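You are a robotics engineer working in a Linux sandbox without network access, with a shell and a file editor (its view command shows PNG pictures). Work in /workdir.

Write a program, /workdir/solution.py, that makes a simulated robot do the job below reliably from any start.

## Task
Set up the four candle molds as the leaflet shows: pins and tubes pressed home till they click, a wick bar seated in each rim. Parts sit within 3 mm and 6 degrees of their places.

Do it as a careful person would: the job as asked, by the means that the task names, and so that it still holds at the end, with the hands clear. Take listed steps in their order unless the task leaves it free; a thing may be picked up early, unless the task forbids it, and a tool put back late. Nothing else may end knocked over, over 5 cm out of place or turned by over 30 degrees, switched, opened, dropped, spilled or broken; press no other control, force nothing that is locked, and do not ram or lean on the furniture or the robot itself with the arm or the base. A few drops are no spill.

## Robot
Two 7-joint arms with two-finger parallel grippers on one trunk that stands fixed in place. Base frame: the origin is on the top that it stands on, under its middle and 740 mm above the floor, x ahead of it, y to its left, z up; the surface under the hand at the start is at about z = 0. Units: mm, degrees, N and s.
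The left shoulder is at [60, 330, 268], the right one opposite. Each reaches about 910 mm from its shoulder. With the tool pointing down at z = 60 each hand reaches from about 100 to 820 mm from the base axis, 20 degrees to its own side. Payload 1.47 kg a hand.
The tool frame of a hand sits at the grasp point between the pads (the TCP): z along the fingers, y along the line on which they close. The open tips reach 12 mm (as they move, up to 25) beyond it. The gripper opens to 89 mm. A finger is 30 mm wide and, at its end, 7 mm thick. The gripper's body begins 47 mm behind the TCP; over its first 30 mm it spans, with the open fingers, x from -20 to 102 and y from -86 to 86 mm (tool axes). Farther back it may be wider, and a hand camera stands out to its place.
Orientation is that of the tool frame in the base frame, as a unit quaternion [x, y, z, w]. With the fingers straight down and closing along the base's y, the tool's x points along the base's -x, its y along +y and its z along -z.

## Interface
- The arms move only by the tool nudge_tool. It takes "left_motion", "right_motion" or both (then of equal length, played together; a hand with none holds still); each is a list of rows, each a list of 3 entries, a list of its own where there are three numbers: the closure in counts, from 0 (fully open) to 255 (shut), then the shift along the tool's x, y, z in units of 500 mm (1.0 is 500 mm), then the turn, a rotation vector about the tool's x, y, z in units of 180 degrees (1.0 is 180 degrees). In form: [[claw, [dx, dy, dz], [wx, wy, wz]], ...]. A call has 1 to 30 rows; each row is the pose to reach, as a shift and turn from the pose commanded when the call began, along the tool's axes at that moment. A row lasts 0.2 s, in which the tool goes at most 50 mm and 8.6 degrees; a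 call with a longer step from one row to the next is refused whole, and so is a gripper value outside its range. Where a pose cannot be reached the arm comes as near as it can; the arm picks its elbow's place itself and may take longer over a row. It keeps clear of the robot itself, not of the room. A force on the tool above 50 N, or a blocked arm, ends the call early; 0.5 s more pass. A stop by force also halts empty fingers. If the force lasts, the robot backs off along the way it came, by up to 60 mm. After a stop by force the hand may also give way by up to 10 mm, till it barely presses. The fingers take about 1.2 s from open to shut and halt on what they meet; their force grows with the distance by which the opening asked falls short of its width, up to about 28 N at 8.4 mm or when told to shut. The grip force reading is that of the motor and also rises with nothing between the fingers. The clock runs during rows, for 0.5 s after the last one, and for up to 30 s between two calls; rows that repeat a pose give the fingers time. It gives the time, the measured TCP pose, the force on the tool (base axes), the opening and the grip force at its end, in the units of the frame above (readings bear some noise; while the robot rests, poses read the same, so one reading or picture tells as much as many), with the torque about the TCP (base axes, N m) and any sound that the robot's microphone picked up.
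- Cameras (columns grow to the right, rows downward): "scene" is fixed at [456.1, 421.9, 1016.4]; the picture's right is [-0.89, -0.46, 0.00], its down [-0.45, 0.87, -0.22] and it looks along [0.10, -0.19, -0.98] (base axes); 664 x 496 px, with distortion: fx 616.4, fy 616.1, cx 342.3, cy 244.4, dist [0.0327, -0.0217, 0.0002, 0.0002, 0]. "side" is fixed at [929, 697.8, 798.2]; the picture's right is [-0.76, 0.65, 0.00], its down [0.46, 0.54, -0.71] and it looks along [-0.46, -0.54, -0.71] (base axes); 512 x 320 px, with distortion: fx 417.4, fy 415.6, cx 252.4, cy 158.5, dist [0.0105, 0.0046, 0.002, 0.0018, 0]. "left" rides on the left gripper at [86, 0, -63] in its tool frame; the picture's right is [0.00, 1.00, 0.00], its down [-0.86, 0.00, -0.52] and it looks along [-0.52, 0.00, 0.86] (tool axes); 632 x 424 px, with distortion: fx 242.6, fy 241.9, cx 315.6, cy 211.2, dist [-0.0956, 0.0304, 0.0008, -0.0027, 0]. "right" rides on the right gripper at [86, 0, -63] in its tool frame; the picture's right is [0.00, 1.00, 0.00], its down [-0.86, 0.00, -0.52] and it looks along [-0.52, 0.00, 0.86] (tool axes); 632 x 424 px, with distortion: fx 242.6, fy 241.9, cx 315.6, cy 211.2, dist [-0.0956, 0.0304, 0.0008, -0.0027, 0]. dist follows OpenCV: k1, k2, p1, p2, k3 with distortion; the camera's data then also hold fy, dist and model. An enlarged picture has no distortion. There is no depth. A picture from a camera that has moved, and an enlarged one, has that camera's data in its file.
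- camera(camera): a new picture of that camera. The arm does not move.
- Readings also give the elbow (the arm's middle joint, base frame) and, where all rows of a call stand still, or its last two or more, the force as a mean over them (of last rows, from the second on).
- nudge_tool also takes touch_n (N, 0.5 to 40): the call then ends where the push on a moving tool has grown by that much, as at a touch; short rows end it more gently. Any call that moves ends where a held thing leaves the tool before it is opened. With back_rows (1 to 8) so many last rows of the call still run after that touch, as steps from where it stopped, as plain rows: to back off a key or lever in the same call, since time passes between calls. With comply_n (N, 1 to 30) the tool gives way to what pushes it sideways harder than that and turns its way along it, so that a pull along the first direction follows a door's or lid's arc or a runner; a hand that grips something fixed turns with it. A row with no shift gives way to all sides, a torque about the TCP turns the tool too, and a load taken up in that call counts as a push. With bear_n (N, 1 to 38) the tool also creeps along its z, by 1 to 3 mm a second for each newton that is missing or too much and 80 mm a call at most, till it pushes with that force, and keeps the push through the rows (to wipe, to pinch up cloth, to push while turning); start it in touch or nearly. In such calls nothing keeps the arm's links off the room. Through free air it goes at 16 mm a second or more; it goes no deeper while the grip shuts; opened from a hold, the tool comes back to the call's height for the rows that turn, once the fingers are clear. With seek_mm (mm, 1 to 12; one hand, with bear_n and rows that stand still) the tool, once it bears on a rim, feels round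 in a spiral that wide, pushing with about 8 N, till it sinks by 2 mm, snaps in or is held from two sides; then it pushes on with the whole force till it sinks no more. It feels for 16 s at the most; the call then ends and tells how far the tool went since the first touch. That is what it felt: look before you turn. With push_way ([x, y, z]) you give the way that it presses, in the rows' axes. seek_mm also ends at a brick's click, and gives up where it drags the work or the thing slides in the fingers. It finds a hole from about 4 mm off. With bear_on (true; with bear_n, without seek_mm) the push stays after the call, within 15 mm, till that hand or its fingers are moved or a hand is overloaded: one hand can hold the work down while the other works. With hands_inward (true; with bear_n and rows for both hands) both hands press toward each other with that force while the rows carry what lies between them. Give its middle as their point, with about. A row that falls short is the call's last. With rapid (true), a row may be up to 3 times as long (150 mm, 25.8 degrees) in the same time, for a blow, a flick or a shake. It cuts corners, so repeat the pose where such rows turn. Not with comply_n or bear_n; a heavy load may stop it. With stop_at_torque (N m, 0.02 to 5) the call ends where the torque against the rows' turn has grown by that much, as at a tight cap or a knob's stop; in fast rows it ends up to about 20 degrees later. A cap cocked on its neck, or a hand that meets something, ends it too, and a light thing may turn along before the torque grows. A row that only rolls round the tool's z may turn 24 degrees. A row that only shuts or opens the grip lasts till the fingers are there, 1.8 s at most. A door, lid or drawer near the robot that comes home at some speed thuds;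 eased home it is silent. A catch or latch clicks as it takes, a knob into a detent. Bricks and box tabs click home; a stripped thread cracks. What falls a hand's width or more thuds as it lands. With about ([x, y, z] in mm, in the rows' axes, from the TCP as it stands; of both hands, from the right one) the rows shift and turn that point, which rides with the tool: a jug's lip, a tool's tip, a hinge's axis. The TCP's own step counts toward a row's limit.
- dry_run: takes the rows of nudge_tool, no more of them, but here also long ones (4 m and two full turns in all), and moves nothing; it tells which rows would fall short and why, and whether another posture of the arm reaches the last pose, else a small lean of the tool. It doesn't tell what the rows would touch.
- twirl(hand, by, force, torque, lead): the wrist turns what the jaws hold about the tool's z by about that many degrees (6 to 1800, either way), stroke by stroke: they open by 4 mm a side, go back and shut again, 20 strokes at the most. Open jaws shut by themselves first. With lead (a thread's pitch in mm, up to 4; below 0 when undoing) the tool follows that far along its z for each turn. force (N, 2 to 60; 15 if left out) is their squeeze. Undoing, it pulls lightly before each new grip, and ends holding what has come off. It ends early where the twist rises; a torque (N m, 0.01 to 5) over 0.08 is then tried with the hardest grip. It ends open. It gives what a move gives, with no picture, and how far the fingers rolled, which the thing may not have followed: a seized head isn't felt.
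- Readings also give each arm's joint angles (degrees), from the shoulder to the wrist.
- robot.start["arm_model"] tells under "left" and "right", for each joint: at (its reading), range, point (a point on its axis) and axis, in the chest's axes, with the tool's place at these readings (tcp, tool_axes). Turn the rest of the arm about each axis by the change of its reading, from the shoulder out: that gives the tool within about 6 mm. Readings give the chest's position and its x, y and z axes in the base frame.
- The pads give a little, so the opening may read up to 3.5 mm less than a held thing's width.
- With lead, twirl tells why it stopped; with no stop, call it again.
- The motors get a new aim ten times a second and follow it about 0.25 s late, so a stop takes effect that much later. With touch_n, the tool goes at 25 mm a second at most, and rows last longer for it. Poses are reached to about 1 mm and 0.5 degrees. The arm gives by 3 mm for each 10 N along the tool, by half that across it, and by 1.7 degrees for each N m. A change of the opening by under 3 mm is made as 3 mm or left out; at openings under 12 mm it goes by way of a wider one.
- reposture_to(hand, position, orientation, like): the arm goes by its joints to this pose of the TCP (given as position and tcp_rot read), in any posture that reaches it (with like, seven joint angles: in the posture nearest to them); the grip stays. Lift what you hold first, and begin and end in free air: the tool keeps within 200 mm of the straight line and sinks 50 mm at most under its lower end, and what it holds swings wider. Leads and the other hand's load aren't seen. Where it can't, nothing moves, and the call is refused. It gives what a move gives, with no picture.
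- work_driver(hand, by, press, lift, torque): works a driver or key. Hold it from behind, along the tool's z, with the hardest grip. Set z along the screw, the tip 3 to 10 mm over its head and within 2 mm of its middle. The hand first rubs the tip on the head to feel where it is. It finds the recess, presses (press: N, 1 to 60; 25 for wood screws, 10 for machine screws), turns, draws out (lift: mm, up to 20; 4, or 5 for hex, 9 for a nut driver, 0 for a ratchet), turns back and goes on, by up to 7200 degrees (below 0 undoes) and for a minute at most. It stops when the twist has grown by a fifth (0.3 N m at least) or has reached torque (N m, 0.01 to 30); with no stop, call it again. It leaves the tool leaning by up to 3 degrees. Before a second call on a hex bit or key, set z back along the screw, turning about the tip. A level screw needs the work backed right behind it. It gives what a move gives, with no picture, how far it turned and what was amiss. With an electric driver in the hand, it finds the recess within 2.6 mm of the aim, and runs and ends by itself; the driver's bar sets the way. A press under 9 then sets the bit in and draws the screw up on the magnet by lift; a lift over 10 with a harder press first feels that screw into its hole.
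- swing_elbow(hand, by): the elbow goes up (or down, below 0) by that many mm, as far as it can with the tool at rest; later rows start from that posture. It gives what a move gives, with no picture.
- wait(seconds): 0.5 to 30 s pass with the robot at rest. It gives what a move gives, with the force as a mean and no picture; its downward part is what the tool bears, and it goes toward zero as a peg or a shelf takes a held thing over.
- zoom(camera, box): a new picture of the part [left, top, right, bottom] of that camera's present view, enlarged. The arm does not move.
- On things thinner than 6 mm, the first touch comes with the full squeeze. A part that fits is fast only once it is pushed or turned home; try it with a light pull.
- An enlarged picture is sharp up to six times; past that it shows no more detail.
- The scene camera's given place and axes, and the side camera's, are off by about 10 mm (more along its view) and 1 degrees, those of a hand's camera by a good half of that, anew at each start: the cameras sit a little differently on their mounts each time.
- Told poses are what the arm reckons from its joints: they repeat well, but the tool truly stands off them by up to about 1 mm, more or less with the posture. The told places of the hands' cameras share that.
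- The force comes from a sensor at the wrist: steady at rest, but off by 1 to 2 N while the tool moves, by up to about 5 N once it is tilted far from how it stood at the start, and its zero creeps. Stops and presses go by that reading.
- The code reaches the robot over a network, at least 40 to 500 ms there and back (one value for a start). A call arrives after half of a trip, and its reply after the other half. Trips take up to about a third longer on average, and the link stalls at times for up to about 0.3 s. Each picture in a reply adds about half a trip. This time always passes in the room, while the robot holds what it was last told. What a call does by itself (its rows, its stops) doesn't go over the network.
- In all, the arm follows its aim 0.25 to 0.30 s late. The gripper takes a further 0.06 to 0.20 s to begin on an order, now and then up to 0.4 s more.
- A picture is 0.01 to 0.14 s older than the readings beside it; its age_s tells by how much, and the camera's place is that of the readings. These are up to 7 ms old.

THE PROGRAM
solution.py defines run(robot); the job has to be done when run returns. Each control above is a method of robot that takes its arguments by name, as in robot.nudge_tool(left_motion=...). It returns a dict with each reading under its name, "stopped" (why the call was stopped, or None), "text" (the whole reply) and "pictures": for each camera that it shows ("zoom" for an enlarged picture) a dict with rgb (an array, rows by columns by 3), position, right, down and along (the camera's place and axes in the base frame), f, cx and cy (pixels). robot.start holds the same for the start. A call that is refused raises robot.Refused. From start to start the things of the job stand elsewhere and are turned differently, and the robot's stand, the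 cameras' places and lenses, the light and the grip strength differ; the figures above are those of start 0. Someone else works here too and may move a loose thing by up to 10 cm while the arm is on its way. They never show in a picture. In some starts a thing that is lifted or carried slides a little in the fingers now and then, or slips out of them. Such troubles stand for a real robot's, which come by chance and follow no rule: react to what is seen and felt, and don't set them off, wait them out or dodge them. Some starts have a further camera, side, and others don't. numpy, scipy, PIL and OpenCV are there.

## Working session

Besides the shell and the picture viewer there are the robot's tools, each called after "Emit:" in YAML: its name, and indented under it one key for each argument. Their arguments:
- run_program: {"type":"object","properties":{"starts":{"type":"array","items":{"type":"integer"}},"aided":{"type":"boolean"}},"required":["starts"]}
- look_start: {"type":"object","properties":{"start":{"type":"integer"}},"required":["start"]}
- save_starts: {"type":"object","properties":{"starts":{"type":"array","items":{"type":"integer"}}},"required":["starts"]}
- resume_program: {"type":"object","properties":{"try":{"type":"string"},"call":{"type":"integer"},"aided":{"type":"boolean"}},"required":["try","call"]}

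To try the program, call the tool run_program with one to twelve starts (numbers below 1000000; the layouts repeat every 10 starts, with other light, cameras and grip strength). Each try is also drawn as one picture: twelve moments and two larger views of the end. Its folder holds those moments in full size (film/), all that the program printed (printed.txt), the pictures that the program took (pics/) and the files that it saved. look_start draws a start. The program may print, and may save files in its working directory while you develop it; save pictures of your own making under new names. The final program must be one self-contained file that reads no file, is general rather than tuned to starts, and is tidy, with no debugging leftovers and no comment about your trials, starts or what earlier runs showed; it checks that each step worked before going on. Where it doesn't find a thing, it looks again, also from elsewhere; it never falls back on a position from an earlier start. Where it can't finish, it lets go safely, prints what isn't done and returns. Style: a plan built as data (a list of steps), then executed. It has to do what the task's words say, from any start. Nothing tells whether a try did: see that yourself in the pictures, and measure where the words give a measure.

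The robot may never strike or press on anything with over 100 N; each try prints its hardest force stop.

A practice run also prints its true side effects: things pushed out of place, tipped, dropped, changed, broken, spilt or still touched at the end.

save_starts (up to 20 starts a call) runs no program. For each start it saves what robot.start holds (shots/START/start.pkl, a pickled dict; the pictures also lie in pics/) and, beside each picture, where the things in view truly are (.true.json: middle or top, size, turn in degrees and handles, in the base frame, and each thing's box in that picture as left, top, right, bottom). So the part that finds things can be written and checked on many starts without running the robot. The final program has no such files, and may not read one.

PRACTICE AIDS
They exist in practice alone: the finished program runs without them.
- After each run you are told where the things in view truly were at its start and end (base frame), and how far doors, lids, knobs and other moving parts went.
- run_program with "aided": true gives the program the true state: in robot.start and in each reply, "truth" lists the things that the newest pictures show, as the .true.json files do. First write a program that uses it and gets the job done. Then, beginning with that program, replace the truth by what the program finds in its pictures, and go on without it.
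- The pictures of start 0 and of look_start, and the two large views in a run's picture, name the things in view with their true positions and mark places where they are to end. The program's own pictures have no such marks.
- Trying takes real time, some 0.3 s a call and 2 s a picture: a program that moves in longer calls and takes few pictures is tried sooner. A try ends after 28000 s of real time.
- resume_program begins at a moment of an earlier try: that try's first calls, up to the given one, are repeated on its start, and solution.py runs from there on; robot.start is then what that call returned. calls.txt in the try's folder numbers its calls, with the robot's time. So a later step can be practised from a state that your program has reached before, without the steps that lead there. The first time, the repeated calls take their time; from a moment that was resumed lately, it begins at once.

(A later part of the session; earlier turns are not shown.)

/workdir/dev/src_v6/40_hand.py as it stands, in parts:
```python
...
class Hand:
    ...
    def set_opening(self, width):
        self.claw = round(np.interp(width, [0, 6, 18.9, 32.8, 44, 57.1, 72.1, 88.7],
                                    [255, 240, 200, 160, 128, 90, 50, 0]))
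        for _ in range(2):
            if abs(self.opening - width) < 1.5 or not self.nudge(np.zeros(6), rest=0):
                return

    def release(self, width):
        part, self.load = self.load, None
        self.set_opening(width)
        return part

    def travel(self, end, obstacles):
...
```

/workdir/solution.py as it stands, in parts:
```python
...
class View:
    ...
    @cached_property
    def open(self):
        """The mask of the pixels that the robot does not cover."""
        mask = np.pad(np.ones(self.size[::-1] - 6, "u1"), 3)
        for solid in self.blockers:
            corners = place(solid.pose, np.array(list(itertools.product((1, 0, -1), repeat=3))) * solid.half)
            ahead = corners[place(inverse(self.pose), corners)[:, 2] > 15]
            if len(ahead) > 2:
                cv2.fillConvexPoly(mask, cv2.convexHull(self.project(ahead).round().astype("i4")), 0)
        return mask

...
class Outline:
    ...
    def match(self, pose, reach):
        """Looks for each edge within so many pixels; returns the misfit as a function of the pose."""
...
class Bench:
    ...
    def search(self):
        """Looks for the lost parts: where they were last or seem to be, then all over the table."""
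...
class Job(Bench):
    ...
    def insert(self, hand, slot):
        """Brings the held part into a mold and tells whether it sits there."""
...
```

```bash
cd /workdir; cat dev/src/60_job.py dev/src/90_run.py; cat dev/debug.py
```

```text
# ---------------------------------------------------------------- the job

HOVER, ATTEMPTS = 55.0, 10


class Job(Bench):
    """The steps of the plan, and the moves that they are made of."""

    def loose(self, *shapes):
        return [part for part in self.parts if part.shape in shapes and part.slot is None]

    def plan_grasp(self, *groups):
        """The first part of those groups that a hand can get at, with the hand, its grasp and its posture above it.

        The arm passes closer to the leaflet only where there is no other way.
        """
        for spare, parts, hand in itertools.product((6, 3, 0, -3), groups, (self.main, self.other(self.main))):
            for part in (part for part in parts if norm(part.middle - hand.arm.shoulder) < 980):
                self.park(self.other(hand))
                options = [grasp._replace(cost=grasp.cost + 1.5 * sum(alike(grasp.pose, miss) for miss in self.misses))
                           for grasp in grasps(part)]
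                choice = self.reach(hand, options, self.obstacles(hand, spare=spare), HOVER)
                if choice:
                    if spare < 6: log('tight', spare)
                    if not hand.calibrated:
                        self.gauge_camera(hand)
                    return part, hand, *choice
        raise Setback(f"the {groups[0][0].shape.name} is out of reach")

    def take(self, parts):
        """Picks up one of the parts, or else a neighbour that may be in the way; returns the hand that holds it."""
        apart = {other: norm(other.middle - parts[0].middle) for other in self.loose(*TUBES, BAR)}
        near = [other for other in sorted(apart, key=apart.get) if apart[other] < 160 and other not in parts]
        part, hand, grasp, posture = self.plan_grasp(parts, near)
        self.latest = part
        for looks in range(4):
            log('grasp', show(part), 'cost', round(grasp.cost, 1), 'tilt', round(lean(-grasp.pose[:3, 2])), 'open', grasp.opening, grasp.widths, grasp.direct, posture.round())
            if looks and alike(hand.pose, raised(grasp.pose, HOVER)) and np.abs(posture - hand.posture).max() < 40:
                break
            self.go(hand, posture)
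            if looks < 3:
                hand.set_opening(grasp.opening)
                self.locate(hand, part)
                part, hand, grasp, posture = self.plan_grasp([part])
        hand.set_opening(grasp.opening)
        hand.move(raised(grasp.pose, HOVER))
        if not hand.feel(raised(grasp.pose, 8), 4):
            hand.feel(raised(grasp.pose, -5 if part.shape is PIN and not standing(part) else 0), 3, 3)
        if hand.pose[2, 3] < grasp.pose[2, 3] + 3:
            hand.set_opening(0)
        if not grasp.widths[0] < hand.opening < grasp.widths[1]:
            self.misses.append(grasp.pose)
            hand.set_opening(grasp.opening)
            hand.move(raised(hand.pose, HOVER))
            part.lost = True
            raise Setback(f"the fingers did not get round the {part.shape.name}")
        hand.load, hand.grasp, hand.grip = part, grasp, inverse(hand.pose) @ grasp.pose @ grasp.grip
        hand.grip[1, 3] = grasp.grip[1, 3]
        hand.move(raised(hand.pose, max(HOVER, self.way_up(hand))), 12)
        return hand

    def free_spots(self, part):
        """Places on the board with room for a hand, each with its cost."""
        spots = Patch((), self.board.pose @ shift(y=-10), (330, 105)).grid(MAT_TOP, 15).reshape(-1, 3)
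        solids = self.solids()[1:] + self.molds()
        room, headroom = (np.min([solid.distance(spots + (0, 0, z)) for solid in solids], 0) for z in (5, 60))
        lying = [tube.middle for tube in self.loose(*TUBES) if tube is not part and not standing(tube)]
        cost = (norm(spots - part.middle, axis=1) / 300 + np.maximum(np.maximum(50 - room, 62 - headroom), 0) / 10
                + np.maximum(np.abs(norm(spots - self.main.arm.shoulder * (1, 1, 0), axis=1) - 480) - 100, 0) / 40
                + np.maximum(place(inverse(self.board.pose), spots)[:, 1] - 40, 0) / 40
                + sum(np.maximum(200 - norm(spots - middle, axis=1), 0) / 100 for middle in lying))
        order = [i for i in np.argsort(cost) if room[i] > 36]
        return [(spots[i], cost[i]) for i in order[:6] + order[6:120:6]]

    def handy(self, part, pose):
        """Whether the main hand could take a part from a pose by one of its best grasps, even once the molds stand."""
        there = copy(part)
        there.pose = pose
        options = grasps(there)
        least = min(grasp.cost for grasp in options)
        return self.reach(self.main, [grasp for grasp in options if grasp.cost < least + 2],
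                          SURROUNDINGS + self.solids() + self.molds() + there.solids, HOVER, 1)

    def put_down(self, hand):
        """Puts the held part on a free place of the board, in the attitude that its grasp allows."""
        part, grasp = hand.load, hand.grasp
        opening = min(hand.opening + 18, 88)
        balls = hand_balls(opening, hand.opening)

        def tool_pose(spot):
            below, hand_below = hang(part.shape, hand.grip, grasp.attitude, balls)
            return raised(spot, max(below, hand_below + 1.5)) @ grasp.attitude @ inverse(hand.grip)

        options = []
        for (point, cost), yaw in itertools.product(self.free_spots(part), range(0, 360, 20)):
            spot = frame(point) @ turn("z", yaw)
            pose = tool_pose(spot)
            options.append((cost + norm(difference(hand.pose, pose)[3:]) / 150, pose, balls, spot))
        choices = self.reaches(hand, options, self.obstacles(hand), HOVER - 10, 15)
        first = next(choices, None)
        if not first:
            raise Setback(f"no place for the {part.shape.name}")
        choice = next((choice for choice in itertools.chain([first], itertools.islice(choices, 60))
                       if self.handy(part, choice[0][1] @ hand.grip)), first)
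        log('put', choice[0][3][:3, 3], 'cost', round(choice[0][0], 1), choice[1].round())
        self.go(hand, choice[1])
        if part.shape is not PIN:
            hand.gauge_load(hand.look(part.corners))
        pose = tool_pose(choice[0][3])
        hand.move(raised(pose, 35))
        if not hand.feel(raised(pose, 4), 4):
            hand.feel(raised(pose, -12), 3, 2)
        log('down at', round(hand.pose[2, 3] - pose[2, 3], 1))
        hand.release(opening)
        hand.move(raised(hand.pose, HOVER))
        self.locate(hand, part)

    def cornered(self, part):
        """Whether a part would be out of reach once the molds stand, even with no other loose part about."""
        others = [other for other in self.loose(PIN, *TUBES, BAR) if other is not part]
        return not self.reach(self.main, grasps(part), self.obstacles(self.main, *others) + self.molds(), HOVER, 1)

    def clear(self):
        """Moves the tubes and bars that the growing molds would cut off."""
        for _ in range(8):
            for hand in self.hands:
                if hand.load:
                    self.put_down(hand)
            self.park(self.other(self.main))
            cornered = [part for part in self.loose(*TUBES, BAR) if self.cornered(part)]
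            log('cornered', [show(part) for part in cornered])
            if not cornered:
                return
            self.take(cornered)
        raise Setback("some parts stay hard to reach")

    def ready(self, shape, slot):
        """Gets a part of a shape into the main hand, held so that it can go into a mold."""
        for _ in range(12):
            hand = next((hand for hand in self.hands if hand.load), None)
            if hand is self.main and hand.load.shape is shape and hand.grasp.direct:
                return hand
            if hand:
                self.put_down(hand)
            elif self.loose(shape):
                way = {part: norm(part.middle - self.seat(shape, slot)[:3, 3]) for part in self.loose(shape)}
                self.take(sorted(way, key=lambda part: (part is not self.latest, way[part])))
            else:
                for tube in self.loose(*TUBES):
                    tube.lost = True
                raise Setback(f"no {shape.name} is left")
        raise Setback(f"no good hold on a {shape.name}")

    def fill(self, shape, slots):
        """Puts a part into the first empty one of those molds that takes it.

        A tube that catches on no base is stood on its other end and tried again.
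        """
        empty = [slot for slot in slots if not self.inside(slot, shape)]
        for _ in range(12 if empty else 0):
            hand = self.ready(shape, empty[0])
            part = hand.load
            slot = next((slot for slot in empty if slot not in part.refused), None)
            if slot is None:
                part.refused.clear()
                if shape in TUBES:
                    part.overturned += 1
                    hand.grip, hand.grasp = hand.grip @ DOWNWARD, upside_down(hand.grasp)
            elif self.insert(hand, slot):
                return
            else:
                part.refused.add(slot)
                self.lift_clear(hand)
        if empty:
            raise Setback(f"no mold takes the {shape.name}")

    def insert(self, hand, slot):
        """Brings the held part into a mold and tells whether it sits there."""
        part, shape, clicks = hand.load, hand.load.shape, self.link.clicks
        seat = self.seat(shape, slot)
        entry = (BASE_TOP if shape is PIN else PIN_TOP) - min(solid.at(seat).bottom for solid in shape.solids)
        opening = {PIN: 20, BAR: 30}.get(shape, 60)
        balls, options = hand_balls(opening, hand.opening), []
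        for yaw in range(0, 360, 180 if shape is BAR else 15):
            pose = seat @ turn("z", yaw) @ inverse(hand.grip)
            options.append((norm(difference(hand.pose, pose)[3:]) / 150, pose, balls, seat @ turn("z", yaw)))
        choice = self.reach(hand, options, self.obstacles(hand), entry + (40 if shape is PIN else 24), 12)
        if not choice:
            self.put_down(hand)
            raise Setback(f"the {shape.name} cannot be brought into its mold as it is held")
        log('fill', shape.name, slot, choice[1].round())
        self.go(hand, choice[1])
        seat = choice[0][3]
        if shape is PIN:
            self.sound(hand, raised(seat, entry))
        if lean(-hand.pose[:3, 2]) < 45:
            seat = self.sight(hand, slot, seat, entry)
        if not self.lower(hand, seat, entry) and part.overturned < 2 and self.link.clicks == clicks:
            return False
        if shape is PIN and self.link.clicks == clicks:
            hand.feel(raised(hand.pose, -16), 18, 2)
            log('gripped press', self.link.clicks - clicks, difference(seat @ inverse(hand.grip), hand.pose))
            if self.link.clicks == clicks:
                self.lower(hand, seat, entry)
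        hand.release(opening)
        part.pose = seat
        if shape is not BAR and self.link.clicks == clicks and not self.press(hand, part):
            return False
        part.slot = slot
        self.lift_clear(hand)
        if shape is BAR:
            self.check_bars([part], [hand.look(part.corners, 20)])
        log('FILLED', show(part))
        if norm(part.middle - self.seat(shape, slot)[:3, 3]) > 3.5:
            self.gauge_camera(hand)
            log('REGAUGED', show(self.rack), 'fix', difference(np.eye(4), hand.fix).round(2).tolist())
        return True

    def sound(self, hand, entrance):
        """Feels for the top of the base with a held pin, to learn whether it has slid down between the pads."""
        beside = shift(*11 * hand.pose[:3, 1]) @ entrance @ inverse(hand.grip)
        hand.move(raised(beside, 40))
        if hand.feel(raised(beside, 3), 4):
            log('SLID', round(hand.pose[2, 3] - beside[2, 3], 1))
            hand.grip = hand.grip @ shift(z=beside[2, 3] - hand.pose[2, 3])
            hand.move(raised(hand.pose, 10))

    def sight(self, hand, slot, seat, entry):
        """Sees the held part and its mold in one picture; corrects the grip and returns the corrected seat."""
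        shape, foot = hand.load.shape, self.rack.pose @ shift(SLOTS[slot])
        if shape is BAR:
            tube = self.inside(slot, *TUBES).shape
            mold = Thing(Shape("mold", 3, cylinder(TUBE_RADIUS, tube.length + 9, tube.length + PLATE_TOP, bore=20),
                               cylinder(2, tube.length + PLATE_TOP, PIN_TOP)), foot)
        else:
            mold = Thing(BASE, foot)
        for _ in range(3):
            pose = seat @ inverse(hand.grip)
            back = frame({PIN: -30, BAR: -38}.get(shape, -8) * pose[:3, 0] * (1, 1, 0))
            hand.move(back @ raised(pose, entry + (10 if shape is PIN else 24)))
            held = place(hand.load.pose, CORNERS * (22, 9, 12) - (0, 0, 45)) if shape is PIN else hand.load.corners
            view = hand.look(np.vstack([mold.corners, held]))
            hand.gauge_load(view)
            if norm(difference(pose, seat @ inverse(hand.grip))) < 6:
                break
        covers = [solid.at(view.tool @ hand.grip).grown(1) for solid in shape.solids]
        found, score = fit(mold.shape, foot, [view], [2.5, 2.5, 0.3, 0, 0, 0], covers)
        log('mold', (found - foot)[:3, 3], round(score, 2))
        if score < 0.3:
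            self.charted = False
            raise Setback("the mold is not where it was")
        return shift(*(found - foot)[:2, 3]) @ seat

    def lower(self, hand, seat, entry):
        """Lowers the held part into its seat; where it lands on an edge, tries the places around.

        Tells whether it is worth pressing: a tube whose catch has taken rests a little above the plate.
        """
        shape, pose = hand.load.shape, seat @ inverse(hand.grip)
        hand.move(raised(pose, entry + 10))
        start, stride = entry + 5 if shape is BAR else 17, 3.0 if shape is PIN else 1.3
        floor = -np.inf
        if shape in TUBES:
            beside = pose @ shift(y=8)
            if hand.feel(raised(beside, start)) or not hand.feel(raised(beside, 6), 3, 2):
                raise Setback("the tube does not find its base")
            floor = hand.pose[2, 3] - (BASE_TOP - PLATE_TOP)
            hand.move(raised(hand.pose, 5))
        for x, y in [(0, 0), (-1, 0), (1, 0), (0, 1), (0, -1), (-2, 0), (2, 0), (1, 1), (-1, 1), (1, -1), (-1, -1)]:
            aim = frame(stride * (x * np.cross(pose[:3, 1], (0, 0, -1)) + y * pose[:3, 1])) @ pose
            hand.settle(raised(aim, start))
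            hand.feel(raised(aim, -12 if shape is PIN else -5), 6 if shape is PIN else 3, 2)
            height = hand.pose[2, 3] - pose[2, 3]
            log('lowered', x, y, round(height, 1), 'above floor', round(hand.pose[2, 3] - floor, 1), 'torque', hand.reading('wrist_torque').round(3).tolist())
            if height < (2.5 if shape is BAR else 6):
                return hand.pose[2, 3] > floor + 0.7
            hand.move(raised(hand.pose, start - height))
        raise Setback(f"the {shape.name} does not go into its place")

    def press(self, hand, part):
        """Presses on the top of a pin or tube with the fingertips, harder and harder; tells whether it clicked."""
        shape, clicks = part.shape, self.link.clicks
        opening = 0 if shape is PIN else 34
        top = shift(*part.middle) @ shift(z=shape.length / 2 + fingertip(opening) + 1.5)
        if lean(-hand.pose[:3, 2]) > 12:
            self.lift_clear(hand)
            options = [(0, raised(top, 8) @ turn("z", yaw) @ DOWNWARD, hand.tool_balls()) for yaw in range(0, 360, 30)]
            choice = self.reach(hand, options, self.obstacles(hand), 25, 12)
            if not choice:
                raise Setback(f"no room to press the {shape.name}")
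            self.go(hand, choice[1])
        pose = top @ turn("z", heading(-hand.pose[:3, 0])) @ DOWNWARD
        hand.move(raised(hand.pose, pose[2, 3] + 8 - hand.pose[2, 3]))
        hand.set_opening(opening)
        hand.settle(raised(pose, 6), 0.6)
        if not hand.feel(raised(pose, -5), 3, 2) or hand.pose[2, 3] > pose[2, 3] + 4:
            part.lost = True
            raise Setback(f"the {shape.name} does not stand in its place")
        log('touch', round(hand.pose[2, 3] - pose[2, 3], 1))
        for force in (12, 17, 22, 26, 30, 34, 38):
            if self.link.clicks == clicks and hand.pose[2, 3] > pose[2, 3] - 9:
                hand.bear(force)
                log('  bear', force, difference(pose, hand.pose)[:3], hand.reading('wrist_force'), hand.opening, self.link.clicks - clicks)
        hand.bear(1)
        hand.move(raised(hand.pose, 6))
        return self.link.clicks > clicks

    def check_bars(self, bars, views):
        """Raises unless the views show those bars flat on their rims and along the rack."""
        for bar in bars:
            pose, score = fit(BAR, bar.pose, views, [2, 2, 0.5, 2, 2, 4], self.solids(bar))
            error = difference(bar.pose, pose)
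            log('check', show(bar), error, round(score, 2))
            if score < LIKELY or norm(error[:3]) > 3.5 or norm(error[3:5]) > 6 or abs(error[5]) > 4:
                bar.slot, bar.lost = None, True
        if self.lost():
            raise Setback("a wick bar does not sit in its rim")

    def review(self):
        """Looks over the finished molds; a bar that has left its place is set again."""
        for slot in range(4):
            self.fill(BAR, (slot,))
        views = self.views_of(self.main, self.rack.middle + (0, 0, 100), 190, (5, 30))
        self.check_bars([part for part in self.parts if part.shape is BAR], views)

    def way_up(self, hand):
        """How far a hand has to rise to be clear of everything."""
        balls, obstacles = hand.tool_balls(), [solid for solid in self.obstacles(hand) if solid.top < 200]
        return next((height for height in range(0, 190, 10)
                     if gap(place(raised(hand.pose, height), balls[:, :3]), balls[:, 3], obstacles) > 15), 0)

    def lift_clear(self, hand):
        height = self.way_up(hand)
        if height:
            hand.move(raised(hand.pose, height), 15)

    def recover(self):
        """Gets the hands clear and finds again whatever is not where it was."""
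        for hand in self.hands:
            self.lift_clear(hand)
        if not self.charted:
            self.survey()
        self.search()

    def perform(self, action, arguments):
        """Does a step of the plan, with new attempts after setbacks; returns the last setback if none works out."""
        for attempt in range(ATTEMPTS):
            try:
                log('=== STEP', action.__name__, [getattr(a, 'name', a) for a in arguments], attempt, 'call', _STATE['n'])
                if attempt:
                    self.recover()
                return action(self, *arguments)
            except Setback as setback:
                log('!!! SETBACK', setback)
                reason = setback
        return reason

    def withdraw(self):
        """Sets down what is still held and takes the hands away from the work."""
        for hand in self.hands:
            with suppress(Setback):
                if hand.load:
                    self.put_down(hand)
            with suppress(Setback):
                if hand.load:
                    hand.feel(raised(hand.pose, -hand.pose[2, 3]), 3)
                    hand.release(min(hand.opening + 15, 88))
                self.lift_clear(hand)
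                self.park(hand)


# Each step: what it achieves, the action, and the action's arguments (a shape and the molds that are to get one).
PLAN = [
    ("survey the work board", Job.survey, ()),
    ("find all parts", Job.search, ()),
    ("make all parts reachable", Job.clear, ()),
    *[(f"press pin {count} home", Job.fill, (PIN, (3, 2, 1, 0))) for count in (1, 2, 3, 4)],
    *[(f"press tall tube {count} home", Job.fill, (TALL, (1, 2))) for count in (1, 2)],
    *[(f"press short tube {count} home", Job.fill, (SHORT, (0, 3))) for count in (1, 2)],
    *[(f"seat wick bar {count}", Job.fill, (BAR, (3, 2, 1, 0))) for count in (1, 2, 3, 4)],
    ("check the finished molds", Job.review, ()),
]


def run(robot):
    job = Job(robot)
    for index, (_, action, arguments) in enumerate(PLAN):
        setback = job.perform(action, arguments)
        if setback:
            print(f"Stopped because {setback}. Not done: {'; '.join(step[0] for step in PLAN[index:])}.")
            break
    else:
        print("All four molds are set up.")
    job.withdraw()


# ---------------------------------------------------------------- debugging (not in the final program)
import pickle, time as _time, traceback
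np.set_printoptions(precision=1, suppress=True, linewidth=200)
_LOG = open('log.txt', 'w'); _SHOTS = []; _STATE = {'n': 0, 'truth': {}, 't0': _time.time()}
def log(*a):
    print(*a, file=_LOG); _LOG.flush()
_call = Link.call
def _logged(self, control, **k):
    _STATE['n'] += 1; n = _STATE['n']
    try:
        o = _call(self, control, **k)
    except self.robot.Refused as e:
        log(n, control, 'REFUSED', str(e)[:200], np.array(k.get('like', []))); raise
    h = k.get('hand') or ('left' if 'left_motion' in k else 'right' if 'right_motion' in k else None)
    if h:
        ex = [l[:70] for l in o['text'].split('\n') if not l.startswith(('left_', 'right_', 'chest', 't:', 'truth', 'stops so')) and 'joints allow' not in l]
        dq = ('dq %.0f' % np.abs(np.subtract(o[h + '_joint angles'], k['like'])).max(), np.round(k['like']).astype(int)) if 'like' in k else ()
        log('  .', n, control[:5], h[0], k.get('touch_n', ''), o[h + '_position'], 'F', o[h + '_wrist_force'], 'w', o[h + '_gripper_width'], *dq, *ex)
    if o.get('pictures'):
        _SHOTS.append(dict(n=n, picture=list(o['pictures'].values())[0], camera=k.get('camera'), truth=o.get('truth'), state={a: b for a, b in self.readings.items() if a not in ('pictures', 'text', 'arm_model')}))
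        log('  .', n, control, k, 'shot', len(_SHOTS) - 1)
        if o.get('truth'): _STATE['truth'] = o['truth']
    return o
Link.call = _logged
_look = Hand.look
def _look2(self, *a, **k):
    v = _look(self, *a, **k); _SHOTS[-1].update(fix=self.fix, mount=self.mount, opening=self.opening, load=self.load and (self.load.shape.name, self.grip)); v.shot = len(_SHOTS) - 1
    return v
Hand.look = _look2
def true_of(thing):
    T = [t for t in _STATE['truth'] if thing.shape.name.split()[0] in t['name'] and thing.shape.name.split()[-1] in t['name']]
    if not T: return ''
    t = min(T, key=lambda t: norm(t['centre'] - thing.middle)); return f"T{t['centre']} y{t['yaw']} t{t['tilt']}"
def show(thing):
    a = thing.pose[:3, 0 if thing.shape not in (PIN, TALL, SHORT) else 2]
    return f"{thing.shape.name} {thing.middle} y{heading(a):.1f} t{lean(thing.pose[:3, 2]):.1f} {true_of(thing)}"
_run = run
def run(robot):
    try:
        _run(robot)
    except Exception:
        log(traceback.format_exc()); raise
    finally:
        log('real', round(_time.time() - _STATE['t0']), 'cpu', round(_time.process_time()), 'calls', _STATE['n'], 'shots', len(_SHOTS))
        for s in _SHOTS: s['picture'] = dict(s['picture'], rgb=cv2.imencode('.png', s['picture']['rgb'])[1])
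        pickle.dump(_SHOTS, open('shots.pkl', 'wb'))
```

```bash
cd /workdir; cp -r dev/src dev/src_v7; cat dev/ed.py; python - <<'E'
import sys; sys.path.insert(0,'dev')
import re
f='dev/src/40_hand.py'; s=open(f).read()
a="""        part, self.load = self.load, None
        self.set_opening(width)
        return part
"""
b="""        self.load = None
        self.set_opening(width)
"""
assert a in s; open(f,'w').write(s.replace(a,b))
E
cat > dev/final.py <<'E'
"""Makes the final solution.py from dev/src (drops the temporary log lines) and checks it."""
import ast, glob, re, builtins
text = ''.join(open(f).read() for f in sorted(glob.glob('/workdir/dev/src/*.py')))
lines = [l for l in text.splitlines(True) if not re.match(r'\s*(if spare < 6: )?log\(', l)]
text = ''.join(lines)
tree = ast.parse(text)
assert not re.search(r'(?<![\w.])(log|show|open)\(|_STATE', text.replace('def open(', '')), re.findall(r'.*(?<![\w.])(?:log|show|open)\(.*', text)
print('long', [(i + 1, len(l)) for i, l in enumerate(lines) if len(l.rstrip('\n')) > 120])
loads = {n.id for n in ast.walk(tree) if isinstance(n, ast.Name) and isinstance(n.ctx, ast.Load)} | {n.attr for n in ast.walk(tree) if isinstance(n, ast.Attribute) and isinstance(n.ctx, ast.Load)}
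for n in ast.walk(tree):
    if isinstance(n, (ast.FunctionDef, ast.ClassDef)) and n.name not in loads and not n.name.startswith('__'): print('unused def', n.name)
    if isinstance(n, ast.alias) and (n.asname or n.name) not in loads: print('unused import', n.name)
    if isinstance(n, ast.Name) and isinstance(n.ctx, ast.Store) and n.id not in loads and n.id != '_': print('unused name', n.id, n.lineno)
    if isinstance(n, ast.Attribute) and isinstance(n.ctx, ast.Store) and n.attr not in loads: print('unused attr', n.attr, n.lineno)
    if isinstance(n, ast.FunctionDef):
        L = {m.id for m in ast.walk(n) if isinstance(m, ast.Name) and isinstance(m.ctx, ast.Load)}
        S = {m.id for m in ast.walk(n) if isinstance(m, ast.Name) and isinstance(m.ctx, ast.Store)} | {a.arg for a in n.args.args}
        for v in S - L - {'_', 'self'}: print('unused local', n.name, v)
stores = {n.id for n in ast.walk(tree) if isinstance(n, ast.Name) and isinstance(n.ctx, ast.Store)} | {n.name for n in ast.walk(tree) if isinstance(n, (ast.FunctionDef, ast.ClassDef, ast.ExceptHandler))} | {(n.asname or n.name) for n in ast.walk(tree) if isinstance(n, ast.alias)} | {n.arg for n in ast.walk(tree) if isinstance(n, ast.arg)}
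print('undefined', {n.id for n in ast.walk(tree) if isinstance(n, ast.Name)} - stores - set(dir(builtins)))
open('/workdir/solution.py', 'w').write(text)
print(len(lines), 'lines')
E
sh dev/build.sh; python dev/final.py; grep -n "#" solution.py; python -c "import solution"
```

```text
def sub(f, a, b, n=1):
    p='/workdir/dev/src/'+f; s=open(p).read(); assert s.count(a)>=1, (f,a); open(p,'w').write(s.replace(a,b,n))
def between(f, a, b, new):
    p='/workdir/dev/src/'+f; s=open(p).read(); i=s.index(a); j=s.index(b,i) if b else len(s); open(p,'w').write(s[:i]+new+s[j:])
long []
unused def run
undefined set()
1830 lines
24:# ---------------------------------------------------------------- geometry
180:# ---------------------------------------------------------------- the kit
237:# ---------------------------------------------------------------- vision
446:# ---------------------------------------------------------------- finding things
707:# ---------------------------------------------------------------- the arm's model
714:# Balls that cover the left arm's links: joint, x, y, z, radius. The right arm is its mirror image.
915:# ---------------------------------------------------------------- moving and sensing
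1082:# ---------------------------------------------------------------- ways to take hold
1084:# grip is the part's pose in the tool frame once the fingers are shut, widths the range that they then read.
1085:# attitude is how the part can be put down again; with a direct grasp it can go straight into a mold.
1208:# ---------------------------------------------------------------- the bench
1454:# ---------------------------------------------------------------- the job
1808:# Each step: what it achieves, the action, and the action's arguments (a shape and the molds that are to get one).
```

Emit:
run_program:
  starts: [100,101,102,103,104,105,106,107,108,109]
  aided: false

```text
start 100: the program ran to its end; ended at 1081 s after 705 calls; force stops 0; side effects: none; picture: runs/036_start100/film.png
truly, at the start (base frame, mm): wick bar middle [351.0, 257.0, 15.0], turned 41.0 degrees; wick bar middle [247.0, 325.0, 15.0], turned 56.0 degrees; wick bar middle [410.0, 373.0, 9.0], turned -16.0 degrees; wick bar middle [283.0, 155.0, 15.0], turned -154.0 degrees; wick pin middle [335.0, 118.0, 66.0], turned -180.0 degrees; short mold tube middle [487.0, 287.0, 31.0], turned 107.0 degrees; wick pin middle [295.0, 118.0, 66.0], turned -180.0 degrees; tall mold tube middle [833.0, 58.0, 31.0], turned -90.0 degrees; wick pin middle [255.0, 118.0, 66.0], turned -180.0 degrees; tall mold tube middle [825.0, 187.0, 31.0], turned 20.0 degrees; wick pin middle [215.0, 118.0, 66.0], turned -180.0 degrees; short mold tube middle [708.0, 258.0, 31.0], turned -167.0 degrees; candle mold leaflet middle [544.0, -103.0, 133.0], turned -174.0 degrees; work board middle [550.0, 202.0, 17.0], turned -180.0 degrees; mold rack middle [550.0, 152.0, 22.0], turned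 -180.0 degrees
truly, at the end (base frame, mm): wick bar middle [667.0, 152.0, 87.0], turned 0.0 degrees; wick bar middle [433.0, 153.0, 87.0], turned 0.0 degrees; wick bar middle [589.0, 152.0, 117.0], turned -179.0 degrees; wick bar middle [511.0, 152.0, 117.0], turned -180.0 degrees; wick pin middle [668.0, 152.0, 82.0], turned -174.0 degrees; short mold tube middle [668.0, 152.0, 54.0], turned 70.0 degrees; wick pin middle [590.0, 152.0, 82.0], turned -175.0 degrees; tall mold tube middle [590.0, 152.0, 69.0], turned -53.0 degrees; wick pin middle [512.0, 152.0, 82.0], turned -174.0 degrees; tall mold tube middle [512.0, 152.0, 69.0], turned 32.0 degrees; wick pin middle [434.0, 152.0, 82.0], turned 172.0 degrees; short mold tube middle [434.0, 152.0, 54.0], turned -86.0 degrees
All four molds are set up.

start 101: the program ran to its end; ended at 1472 s after 878 calls; force stops 0; side effects: none; picture: runs/036_start101/film.png
truly, at the start (base frame, mm): wick bar middle [344.0, -186.0, 15.0], turned -153.0 degrees; wick bar middle [453.0, 100.0, 15.0], turned 9.0 degrees; wick bar middle [547.0, -23.0, 15.0], turned 112.0 degrees; wick bar middle [257.0, -26.0, 9.0], turned -114.0 degrees; wick pin middle [391.0, -153.0, 66.0], turned 135.0 degrees; short mold tube middle [789.0, -328.0, 31.0], turned 42.0 degrees; wick pin middle [363.0, -125.0, 66.0], turned 135.0 degrees; tall mold tube middle [711.0, -565.0, 31.0], turned -70.0 degrees; wick pin middle [335.0, -97.0, 66.0], turned 135.0 degrees; tall mold tube middle [646.0, -498.0, 31.0], turned 6.0 degrees; wick pin middle [306.0, -68.0, 66.0], turned 135.0 degrees; short mold tube middle [851.0, -378.0, 31.0], turned 135.0 degrees; candle mold leaflet middle [395.0, -515.0, 133.0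], turned 133.0 degrees; work board middle [602.0, -246.0, 17.0], turned 135.0 degrees; mold rack middle [567.0, -282.0, 22.0], turned 135.0 degrees
truly, at the end (base frame, mm): wick bar middle [650.0, -364.0, 87.0], turned 135.0 degrees; wick bar middle [540.0, -254.0, 117.0], turned -45.0 degrees; wick bar middle [595.0, -309.0, 117.0], turned 135.0 degrees; wick bar middle [485.0, -199.0, 87.0], turned 135.0 degrees; wick pin middle [650.0, -364.0, 82.0], turned 135.0 degrees; short mold tube middle [650.0, -364.0, 54.0], turned -23.0 degrees; wick pin middle [595.0, -309.0, 82.0], turned 135.0 degrees; tall mold tube middle [595.0, -309.0, 69.0], turned 170.0 degrees; wick pin middle [540.0, -254.0, 82.0], turned 135.0 degrees; tall mold tube middle [540.0, -254.0, 69.0], turned -15.0 degrees; wick pin middle [485.0, -199.0, 82.0], turned 135.0 degrees; short mold tube middle [485.0, -199.0, 54.0], turned -61.0 degrees; candle mold leaflet middle [395.0, -515.0, 133.0], turned 133.0 degrees
All four molds are set up.

start 102: the program ran to its end; ended at 1252 s after 796 calls; force stops 0; side effects: none; picture: runs/036_start102/film.png
truly, at the start (base frame, mm): wick bar middle [520.0, -88.0, 14.0], turned -122.0 degrees; wick bar middle [315.0, 96.0, 9.0], turned 66.0 degrees; wick bar middle [544.0, -284.0, 15.0], turned 155.0 degrees; wick bar middle [330.0, -15.0, 15.0], turned -20.0 degrees; wick pin middle [285.0, -188.0, 66.0], turned 135.0 degrees; short mold tube middle [573.0, -495.0, 31.0], turned -42.0 degrees; wick pin middle [257.0, -160.0, 66.0], turned 135.0 degrees; tall mold tube middle [648.0, -419.0, 31.0], turned 35.0 degrees; wick pin middle [229.0, -132.0, 66.0], turned 135.0 degrees; tall mold tube middle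 [766.0, -371.0, 31.0], turned -110.0 degrees; wick pin middle [200.0, -104.0, 66.0], turned 135.0 degrees; short mold tube middle [864.0, -472.0, 28.0], turned -127.0 degrees; mold rack middle [461.0, -317.0, 22.0], turned 135.0 degrees; work board middle [496.0, -281.0, 17.0], turned 135.0 degrees; candle mold leaflet middle [277.0, -524.0, 133.0], turned 144.0 degrees
truly, at the end (base frame, mm): wick bar middle [488.0, -344.0, 117.0], turned -45.0 degrees; wick bar middle [379.0, -235.0, 87.0], turned -45.0 degrees; wick bar middle [544.0, -400.0, 87.0], turned 135.0 degrees; wick bar middle [433.0, -289.0, 117.0], turned -45.0 degrees; wick pin middle [544.0, -400.0, 82.0], turned 135.0 degrees; short mold tube middle [544.0, -400.0, 54.0], turned -43.0 degrees; wick pin middle [489.0, -344.0, 82.0], turned 135.0 degrees; tall mold tube middle [489.0, -344.0, 69.0], turned -19.0 degrees; wick pin middle [433.0, -289.0, 82.0], turned 135.0 degrees; tall mold tube middle [433.0, -289.0, 69.0], turned -131.0 degrees; wick pin middle [378.0, -234.0, 82.0], turned 145.0 degrees; short mold tube middle [378.0, -234.0, 54.0], turned -161.0 degrees; candle mold leaflet middle [277.0, -524.0, 133.0], turned 144.0 degrees
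All four molds are set up.

start 103: the program ran to its end; ended at 1123 s after 686 calls; force stops 0; side effects: none; picture: runs/036_start103/film.png
truly, at the start (base frame, mm): wick bar middle [433.0, -262.0, 15.0], turned 133.0 degrees; wick bar middle [385.0, -98.0, 15.0], turned 132.0 degrees; wick bar middle [344.0, -196.0, 15.0], turned 157.0 degrees; wick bar middle [641.0, -151.0, 15.0], turned -88.0 degrees; wick pin middle [391.0, -153.0, 66.0], turned 135.0 degrees; short mold tube middle [816.0, -424.0, 31.0], turned -35.0 degrees; wick pin middle [363.0, -125.0, 66.0], turned 135.0 degrees; tall mold tube middle [919.0, -318.0, 28.0], turned -70.0 degrees; wick pin middle [335.0, -97.0, 66.0], turned 135.0 degrees; tall mold tube middle [718.0, -551.0, 31.0], turned 178.0 degrees; wick pin middle [306.0, -68.0, 66.0], turned 135.0 degrees; short mold tube middle [832.0, -265.0, 31.0], turned 149.0 degrees; candle mold leaflet middle [408.0, -528.0, 133.0], turned 146.0 degrees; mold rack middle [567.0, -282.0, 22.0], turned 135.0 degrees; work board middle [602.0, -246.0, 17.0], turned 135.0 degrees
truly, at the end (base frame, mm): wick bar middle [595.0, -309.0, 117.0], turned 135.0 degrees; wick bar middle [485.0, -200.0, 87.0], turned 135.0 degrees; wick bar middle [540.0, -254.0, 117.0], turned 135.0 degrees; wick bar middle [651.0, -364.0, 87.0], turned -45.0 degrees; wick pin middle [650.0, -364.0, 82.0], turned 136.0 degrees; short mold tube middle [650.0, -364.0, 54.0], turned -51.0 degrees; wick pin middle [595.0, -309.0, 82.0], turned 135.0 degrees; tall mold tube middle [595.0, -309.0, 69.0], turned -106.0 degrees; wick pin middle [540.0, -254.0, 82.0], turned 135.0 degrees; tall mold tube middle [540.0, -254.0, 69.0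], turned -137.0 degrees; wick pin middle [484.0, -199.0, 82.0], turned 135.0 degrees; short mold tube middle [484.0, -199.0, 54.0], turned -39.0 degrees; candle mold leaflet middle [408.0, -528.0, 133.0], turned 146.0 degrees
All four molds are set up.

start 104: the program ran to its end; ended at 1295 s after 824 calls; force stops 0; side effects: none; picture: runs/036_start104/film.png
truly, at the start (base frame, mm): wick bar middle [538.0, -93.0, 12.0], turned 23.0 degrees; wick bar middle [325.0, -112.0, 15.0], turned 60.0 degrees; wick bar middle [578.0, -200.0, 15.0], turned 170.0 degrees; wick bar middle [180.0, -159.0, 15.0], turned -161.0 degrees; wick pin middle [320.0, -224.0, 66.0], turned 135.0 degrees; short mold tube middle [702.0, -414.0, 31.0], turned 50.0 degrees; wick pin middle [292.0, -196.0, 66.0], turned 135.0 degrees; tall mold tube middle [654.0, -306.0, 31.0], turned -158.0 degrees; wick pin middle [264.0, -167.0, 66.0], turned 135.0 degrees; tall mold tube middle [791.0, -337.0, 28.0], turned 144.0 degrees; wick pin middle [236.0, -139.0, 66.0], turned 135.0 degrees; short mold tube middle [727.0, -622.0, 31.0], turned 113.0 degrees; candle mold leaflet middle [294.0, -555.0, 133.0], turned 122.0 degrees; mold rack middle [496.0, -352.0, 22.0], turned 135.0 degrees; work board middle [532.0, -317.0, 17.0], turned 135.0 degrees
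truly, at the end (base frame, mm): wick bar middle [524.0, -380.0, 117.0], turned -45.0 degrees; wick bar middle [470.0, -325.0, 117.0], turned 135.0 degrees; wick bar middle [579.0, -435.0, 87.0], turned 135.0 degrees; wick bar middle [414.0, -270.0, 87.0], turned 135.0 degrees; wick pin middle [579.0, -435.0, 82.0], turned 135.0 degrees; short mold tube middle [579.0, -435.0, 54.0], turned 0.0 degrees; wick pin middle [524.0, -380.0, 82.0], turned 135.0 degrees; tall mold tube middle [524.0, -380.0, 69.0], turned -128.0 degrees; wick pin middle [469.0, -325.0, 82.0], turned 135.0 degrees; tall mold tube middle [469.0, -325.0, 69.0], turned -55.0 degrees; wick pin middle [413.0, -270.0, 82.0], turned 134.0 degrees; short mold tube middle [413.0, -270.0, 54.0], turned -96.0 degrees; candle mold leaflet middle [294.0, -555.0, 133.0], turned 122.0 degrees
All four molds are set up.

start 105: the program ran to its end; ended at 1134 s after 719 calls; force stops 0; side effects: none; picture: runs/036_start105/film.png
truly, at the start (base frame, mm): wick bar middle [605.0, -55.0, 15.0], turned -80.0 degrees; wick bar middle [283.0, -112.0, 15.0], turned -113.0 degrees; wick bar middle [591.0, -184.0, 15.0], turned 94.0 degrees; wick bar middle [451.0, 98.0, 9.0], turned 120.0 degrees; wick pin middle [427.0, -189.0, 66.0], turned 135.0 degrees; short mold tube middle [857.0, -451.0, 31.0], turned 155.0 degrees; wick pin middle [398.0, -160.0, 66.0], turned 135.0 degrees; tall mold tube middle [736.0, -551.0, 31.0], turned 179.0 degrees; wick pin middle [370.0, -132.0, 66.0], turned 135.0 degrees; tall mold tube middle [733.0, -229.0, 31.0], turned 78.0 degrees; wick pin middle [342.0, -104.0, 66.0], turned 135.0 degrees; short mold tube middle [915.0, -365.0, 31.0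], turned -169.0 degrees; candle mold leaflet middle [377.0, -446.0, 133.0], turned 132.0 degrees; mold rack middle [602.0, -317.0, 22.0], turned 135.0 degrees; work board middle [638.0, -282.0, 17.0], turned 135.0 degrees
truly, at the end (base frame, mm): wick bar middle [630.0, -344.0, 117.0], turned -45.0 degrees; wick bar middle [574.0, -289.0, 117.0], turned -45.0 degrees; wick bar middle [684.0, -399.0, 87.0], turned 135.0 degrees; wick bar middle [520.0, -234.0, 87.0], turned 135.0 degrees; wick pin middle [685.0, -400.0, 82.0], turned 135.0 degrees; short mold tube middle [685.0, -400.0, 54.0], turned -118.0 degrees; wick pin middle [630.0, -344.0, 82.0], turned 135.0 degrees; tall mold tube middle [630.0, -344.0, 69.0], turned 5.0 degrees; wick pin middle [575.0, -289.0, 82.0], turned 135.0 degrees; tall mold tube middle [575.0, -289.0, 69.0], turned 15.0 degrees; wick pin middle [520.0, -234.0, 82.0], turned 135.0 degrees; short mold tube middle [520.0, -234.0, 54.0], turned -153.0 degrees; candle mold leaflet middle [377.0, -446.0, 133.0], turned 132.0 degrees
All four molds are set up.

start 106: the program ran to its end; ended at 1097 s after 705 calls; force stops 0; side effects: none; picture: runs/036_start106/film.png
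truly, at the start (base frame, mm): wick bar middle [249.0, 144.0, 15.0], turned 179.0 degrees; wick bar middle [152.0, 246.0, 9.0], turned 54.0 degrees; wick bar middle [572.0, 254.0, 15.0], turned -31.0 degrees; wick bar middle [500.0, 78.0, 15.0], turned 163.0 degrees; wick pin middle [335.0, 118.0, 66.0], turned -180.0 degrees; short mold tube middle [902.0, 149.0, 31.0], turned -145.0 degrees; wick pin middle [295.0, 118.0, 66.0], turned -180.0 degrees; tall mold tube middle [652.0, 308.0, 31.0], turned -136.0 degrees; wick pin middle [255.0, 118.0, 66.0], turned -180.0 degrees; tall mold tube middle [759.0, 334.0, 31.0], turned 153.0 degrees; wick pin middle [215.0, 118.0, 66.0], turned -180.0 degrees; short mold tube middle [798.0, 76.0, 31.0], turned -152.0 degrees; candle mold leaflet middle [493.0, -131.0, 133.0], turned 176.0 degrees; mold rack middle [550.0, 152.0, 22.0], turned -180.0 degrees; work board middle [550.0, 202.0, 17.0], turned -180.0 degrees
truly, at the end (base frame, mm): wick bar middle [511.0, 152.0, 117.0], turned -180.0 degrees; wick bar middle [434.0, 152.0, 87.0], turned 0.0 degrees; wick bar middle [668.0, 152.0, 87.0], turned 0.0 degrees; wick bar middle [589.0, 153.0, 117.0], turned 180.0 degrees; wick pin middle [667.0, 152.0, 82.0], turned -174.0 degrees; short mold tube middle [667.0, 152.0, 54.0], turned -75.0 degrees; wick pin middle [589.0, 152.0, 82.0], turned -173.0 degrees; tall mold tube middle [589.0, 152.0, 69.0], turned -91.0 degrees; wick pin middle [511.0, 152.0, 82.0], turned -175.0 degrees; tall mold tube middle [511.0, 152.0, 69.0], turned 120.0 degrees; wick pin middle [433.0, 152.0, 82.0], turned 172.0 degrees; short mold tube middle [433.0, 152.0, 54.0], turned -91.0 degrees
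All four molds are set up.

start 107: the program ran to its end; ended at 1491 s after 780 calls; force stops 0; side effects: none; picture: runs/036_start107/film.png
truly, at the start (base frame, mm): wick bar middle [418.0, -26.0, 15.0], turned -65.0 degrees; wick bar middle [423.0, -110.0, 15.0], turned -110.0 degrees; wick bar middle [346.0, -197.0, 15.0], turned 177.0 degrees; wick bar middle [639.0, -56.0, 12.0], turned 83.0 degrees; wick pin middle [391.0, -153.0, 66.0], turned 135.0 degrees; short mold tube middle [930.0, -372.0, 31.0], turned -38.0 degrees; wick pin middle [363.0, -125.0, 66.0], turned 135.0 degrees; tall mold tube middle [761.0, -575.0, 31.0], turned 112.0 degrees; wick pin middle [335.0, -97.0, 66.0], turned 135.0 degrees; tall mold tube middle [648.0, -232.0, 31.0], turned 13.0 degrees; wick pin middle [306.0, -68.0, 66.0], turned 135.0 degrees; short mold tube middle [836.0, -451.0, 31.0], turned -158.0 degrees; candle mold leaflet middle [455.0, -492.0, 133.0], turned 133.0 degrees; mold rack middle [567.0, -282.0, 22.0], turned 135.0 degrees; work board middle [602.0, -246.0, 17.0], turned 135.0 degrees
truly, at the end (base frame, mm): wick bar middle [485.0, -199.0, 87.0], turned -45.0 degrees; wick bar middle [595.0, -308.0, 117.0], turned -45.0 degrees; wick bar middle [540.0, -254.0, 117.0], turned 135.0 degrees; wick bar middle [650.0, -363.0, 87.0], turned 135.0 degrees; wick pin middle [650.0, -364.0, 82.0], turned 135.0 degrees; short mold tube middle [650.0, -364.0, 54.0], turned -98.0 degrees; wick pin middle [595.0, -309.0, 82.0], turned 135.0 degrees; tall mold tube middle [595.0, -309.0, 69.0], turned -165.0 degrees; wick pin middle [540.0, -254.0, 82.0], turned 135.0 degrees; tall mold tube middle [540.0, -254.0, 69.0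], turned 29.0 degrees; wick pin middle [484.0, -199.0, 82.0], turned 141.0 degrees; short mold tube middle [484.0, -199.0, 54.0], turned -105.0 degrees; candle mold leaflet middle [455.0, -492.0, 133.0], turned 133.0 degrees
All four molds are set up.

start 108: the program ran to its end; ended at 1160 s after 638 calls; force stops 0; side effects: none; picture: runs/036_start108/film.png
truly, at the start (base frame, mm): wick bar middle [639.0, -110.0, 15.0], turned 139.0 degrees; wick bar middle [414.0, -214.0, 12.0], turned 41.0 degrees; wick bar middle [692.0, -60.0, 15.0], turned 174.0 degrees; wick bar middle [509.0, 120.0, 15.0], turned -11.0 degrees; wick pin middle [427.0, -118.0, 66.0], turned 135.0 degrees; short mold tube middle [733.0, -506.0, 31.0], turned 156.0 degrees; wick pin middle [398.0, -90.0, 66.0], turned 135.0 degrees; tall mold tube middle [851.0, -427.0, 31.0], turned -167.0 degrees; wick pin middle [370.0, -61.0, 66.0], turned 135.0 degrees; tall mold tube middle [938.0, -335.0, 31.0], turned -129.0 degrees; wick pin middle [342.0, -33.0, 66.0], turned 135.0 degrees; short mold tube middle [742.0, -231.0, 31.0], turned 96.0 degrees; candle mold leaflet middle [419.0, -472.0, 133.0], turned 140.0 degrees; mold rack middle [602.0, -246.0, 22.0], turned 135.0 degrees; work board middle [638.0, -211.0, 17.0], turned 135.0 degrees
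truly, at the end (base frame, mm): wick bar middle [685.0, -329.0, 87.0], turned 135.0 degrees; wick bar middle [574.0, -219.0, 117.0], turned -45.0 degrees; wick bar middle [631.0, -274.0, 117.0], turned 135.0 degrees; wick bar middle [520.0, -164.0, 87.0], turned -45.0 degrees; wick pin middle [685.0, -329.0, 82.0], turned 135.0 degrees; short mold tube middle [685.0, -329.0, 54.0], turned -135.0 degrees; wick pin middle [630.0, -274.0, 82.0], turned 135.0 degrees; tall mold tube middle [630.0, -274.0, 69.0], turned -109.0 degrees; wick pin middle [575.0, -219.0, 82.0], turned 135.0 degrees; tall mold tube middle [575.0, -219.0, 69.0], turned -107.0 degrees; wick pin middle [520.0, -164.0, 82.0], turned 147.0 degrees; short mold tube middle [520.0, -164.0, 54.0], turned -149.0 degrees; candle mold leaflet middle [419.0, -472.0, 133.0], turned 140.0 degrees
All four molds are set up.

start 109: the program ran to its end; ended at 1720 s after 971 calls; force stops 0; side effects: none; picture: runs/036_start109/film.png
truly, at the start (base frame, mm): wick bar middle [570.0, 94.0, 7.0], turned -37.0 degrees; wick bar middle [346.0, -1.0, 15.0], turned -42.0 degrees; wick bar middle [517.0, -322.0, 11.0], turned 105.0 degrees; wick bar middle [585.0, -16.0, 15.0], turned -68.0 degrees; wick pin middle [391.0, -82.0, 66.0], turned 135.0 degrees; short mold tube middle [722.0, -190.0, 31.0], turned 24.0 degrees; wick pin middle [363.0, -54.0, 66.0], turned 135.0 degrees; tall mold tube middle [604.0, -399.0, 30.0], turned -41.0 degrees; wick pin middle [334.0, -26.0, 66.0], turned 135.0 degrees; tall mold tube middle [837.0, -229.0, 31.0], turned 77.0 degrees; wick pin middle [306.0, 2.0, 66.0], turned 135.0 degrees; short mold tube middle [931.0, -398.0, 29.0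], turned 61.0 degrees; work board middle [602.0, -175.0, 17.0], turned 135.0 degrees; mold rack middle [567.0, -211.0, 22.0], turned 135.0 degrees; candle mold leaflet middle [453.0, -483.0, 133.0], turned 133.0 degrees
truly, at the end (base frame, mm): wick bar middle [484.0, -128.0, 87.0], turned -45.0 degrees; wick bar middle [539.0, -183.0, 117.0], turned -45.0 degrees; wick bar middle [649.0, -293.0, 87.0], turned 135.0 degrees; wick bar middle [594.0, -238.0, 117.0], turned -45.0 degrees; wick pin middle [650.0, -293.0, 82.0], turned 135.0 degrees; short mold tube middle [650.0, -293.0, 54.0], turned 11.0 degrees; wick pin middle [595.0, -238.0, 82.0], turned 135.0 degrees; tall mold tube middle [595.0, -238.0, 69.0], turned 139.0 degrees; wick pin middle [539.0, -183.0, 82.0], turned 140.0 degrees; tall mold tube middle [540.0, -183.0, 69.0], turned 30.0 degrees; wick pin middle [484.0, -128.0, 82.0], turned 133.0 degrees; short mold tube middle [484.0, -128.0, 54.0], turned 96.0 degrees; candle mold leaflet middle [453.0, -483.0, 133.0], turned 133.0 degrees
All four molds are set up.
```

```bash
cd /workdir; ls runs/036_start100; ls runs/036_start100/film | head -20; head -c 1500 runs/036_start100/calls.txt; echo; cat runs/036_start100/printed.txt; for d in runs/036_*; do echo $d $(grep -ci "thud" $d/calls.txt) $(grep -ci "snap\|click" $d/calls.txt) $(grep -ci "slip\|left the" $d/calls.txt); done
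```

```text
calls.txt
film
film.png
pics
printed.txt
solution.py
00_0s.png
01_33s.png
02_96s.png
03_139s.png
04_197s.png
05_276s.png
06_342s.png
07_470s.png
08_646s.png
09_800s.png
10_936s.png
11_1081s.png
1 2.1 s reposture_to
2 3.8 s reposture_to
3 5.3 s reposture_to
4 7.0 s reposture_to
5 8.6 s reposture_to
6 10.2 s reposture_to
7 11.8 s reposture_to
8 13.4 s reposture_to
9 14.5 s wait
10 14.6 s camera
11 16.1 s reposture_to
12 17.6 s reposture_to
13 18.7 s wait
14 18.8 s camera
15 20.3 s reposture_to
16 21.6 s reposture_to
17 22.7 s wait
18 22.8 s camera
19 24.2 s reposture_to
20 25.3 s wait
21 25.4 s camera
22 27.8 s reposture_to
23 28.8 s wait
24 28.9 s camera
25 31.6 s reposture_to
26 33.2 s reposture_to
27 34.8 s reposture_to
28 36.4 s reposture_to
29 38.0 s reposture_to
30 39.6 s reposture_to
31 40.7 s wait
32 40.8 s camera
33 42.7 s reposture_to
34 43.8 s wait
35 43.9 s camera
36 45.7 s reposture_to
37 47.3 s reposture_to
38 48.9 s reposture_to
39 50.5 s reposture_to
40 52.1 s reposture_to
41 53.7 s reposture_to
42 55.4 s reposture_to
43 56.4 s wait
44 56.5 s camera
45 58.4 s reposture_to
46 59.9 s reposture_to
47 61.5 s reposture_to
48 62.6 s wait
49 62.7 s camera
50 64.2 s reposture_to
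51 65.5 s reposture_to
52 66.5 s wait
53 66.6 s camera
54 96.2 s reposture_to
55 97.6 s reposture_to
56 99.5 s nudge_tool
57 100.5 s wait
58 100.6 s zoom
59 102.1 s reposture_to
60 103.2 s wait
61 103.2 s zoom
62 104.5 s nudge_tool
63 107.4 s nudge_tool
64 108.8 s nudge_tool
65 110.2 s nudge_tool
66 112.1 s nudge_tool
67 113.8 s reposture_to
68 116.2 s reposture_to
69 118.0 s nudge_tool
70 120.5 s nudge_tool
71 121.7 s nudge_tool
72 122.8 s wait
73 122.9 s zoom
74 124.3 s nudge_tool
75
All four molds are set up.
runs/036_start100 0 0 0
runs/036_start101 0 0 0
runs/036_start102 0 0 0
runs/036_start103 0 0 0
runs/036_start104 0 0 0
runs/036_start105 0 0 0
runs/036_start106 0 0 0
runs/036_start107 0 0 0
runs/036_start108 0 0 0
runs/036_start109 0 0 0
```

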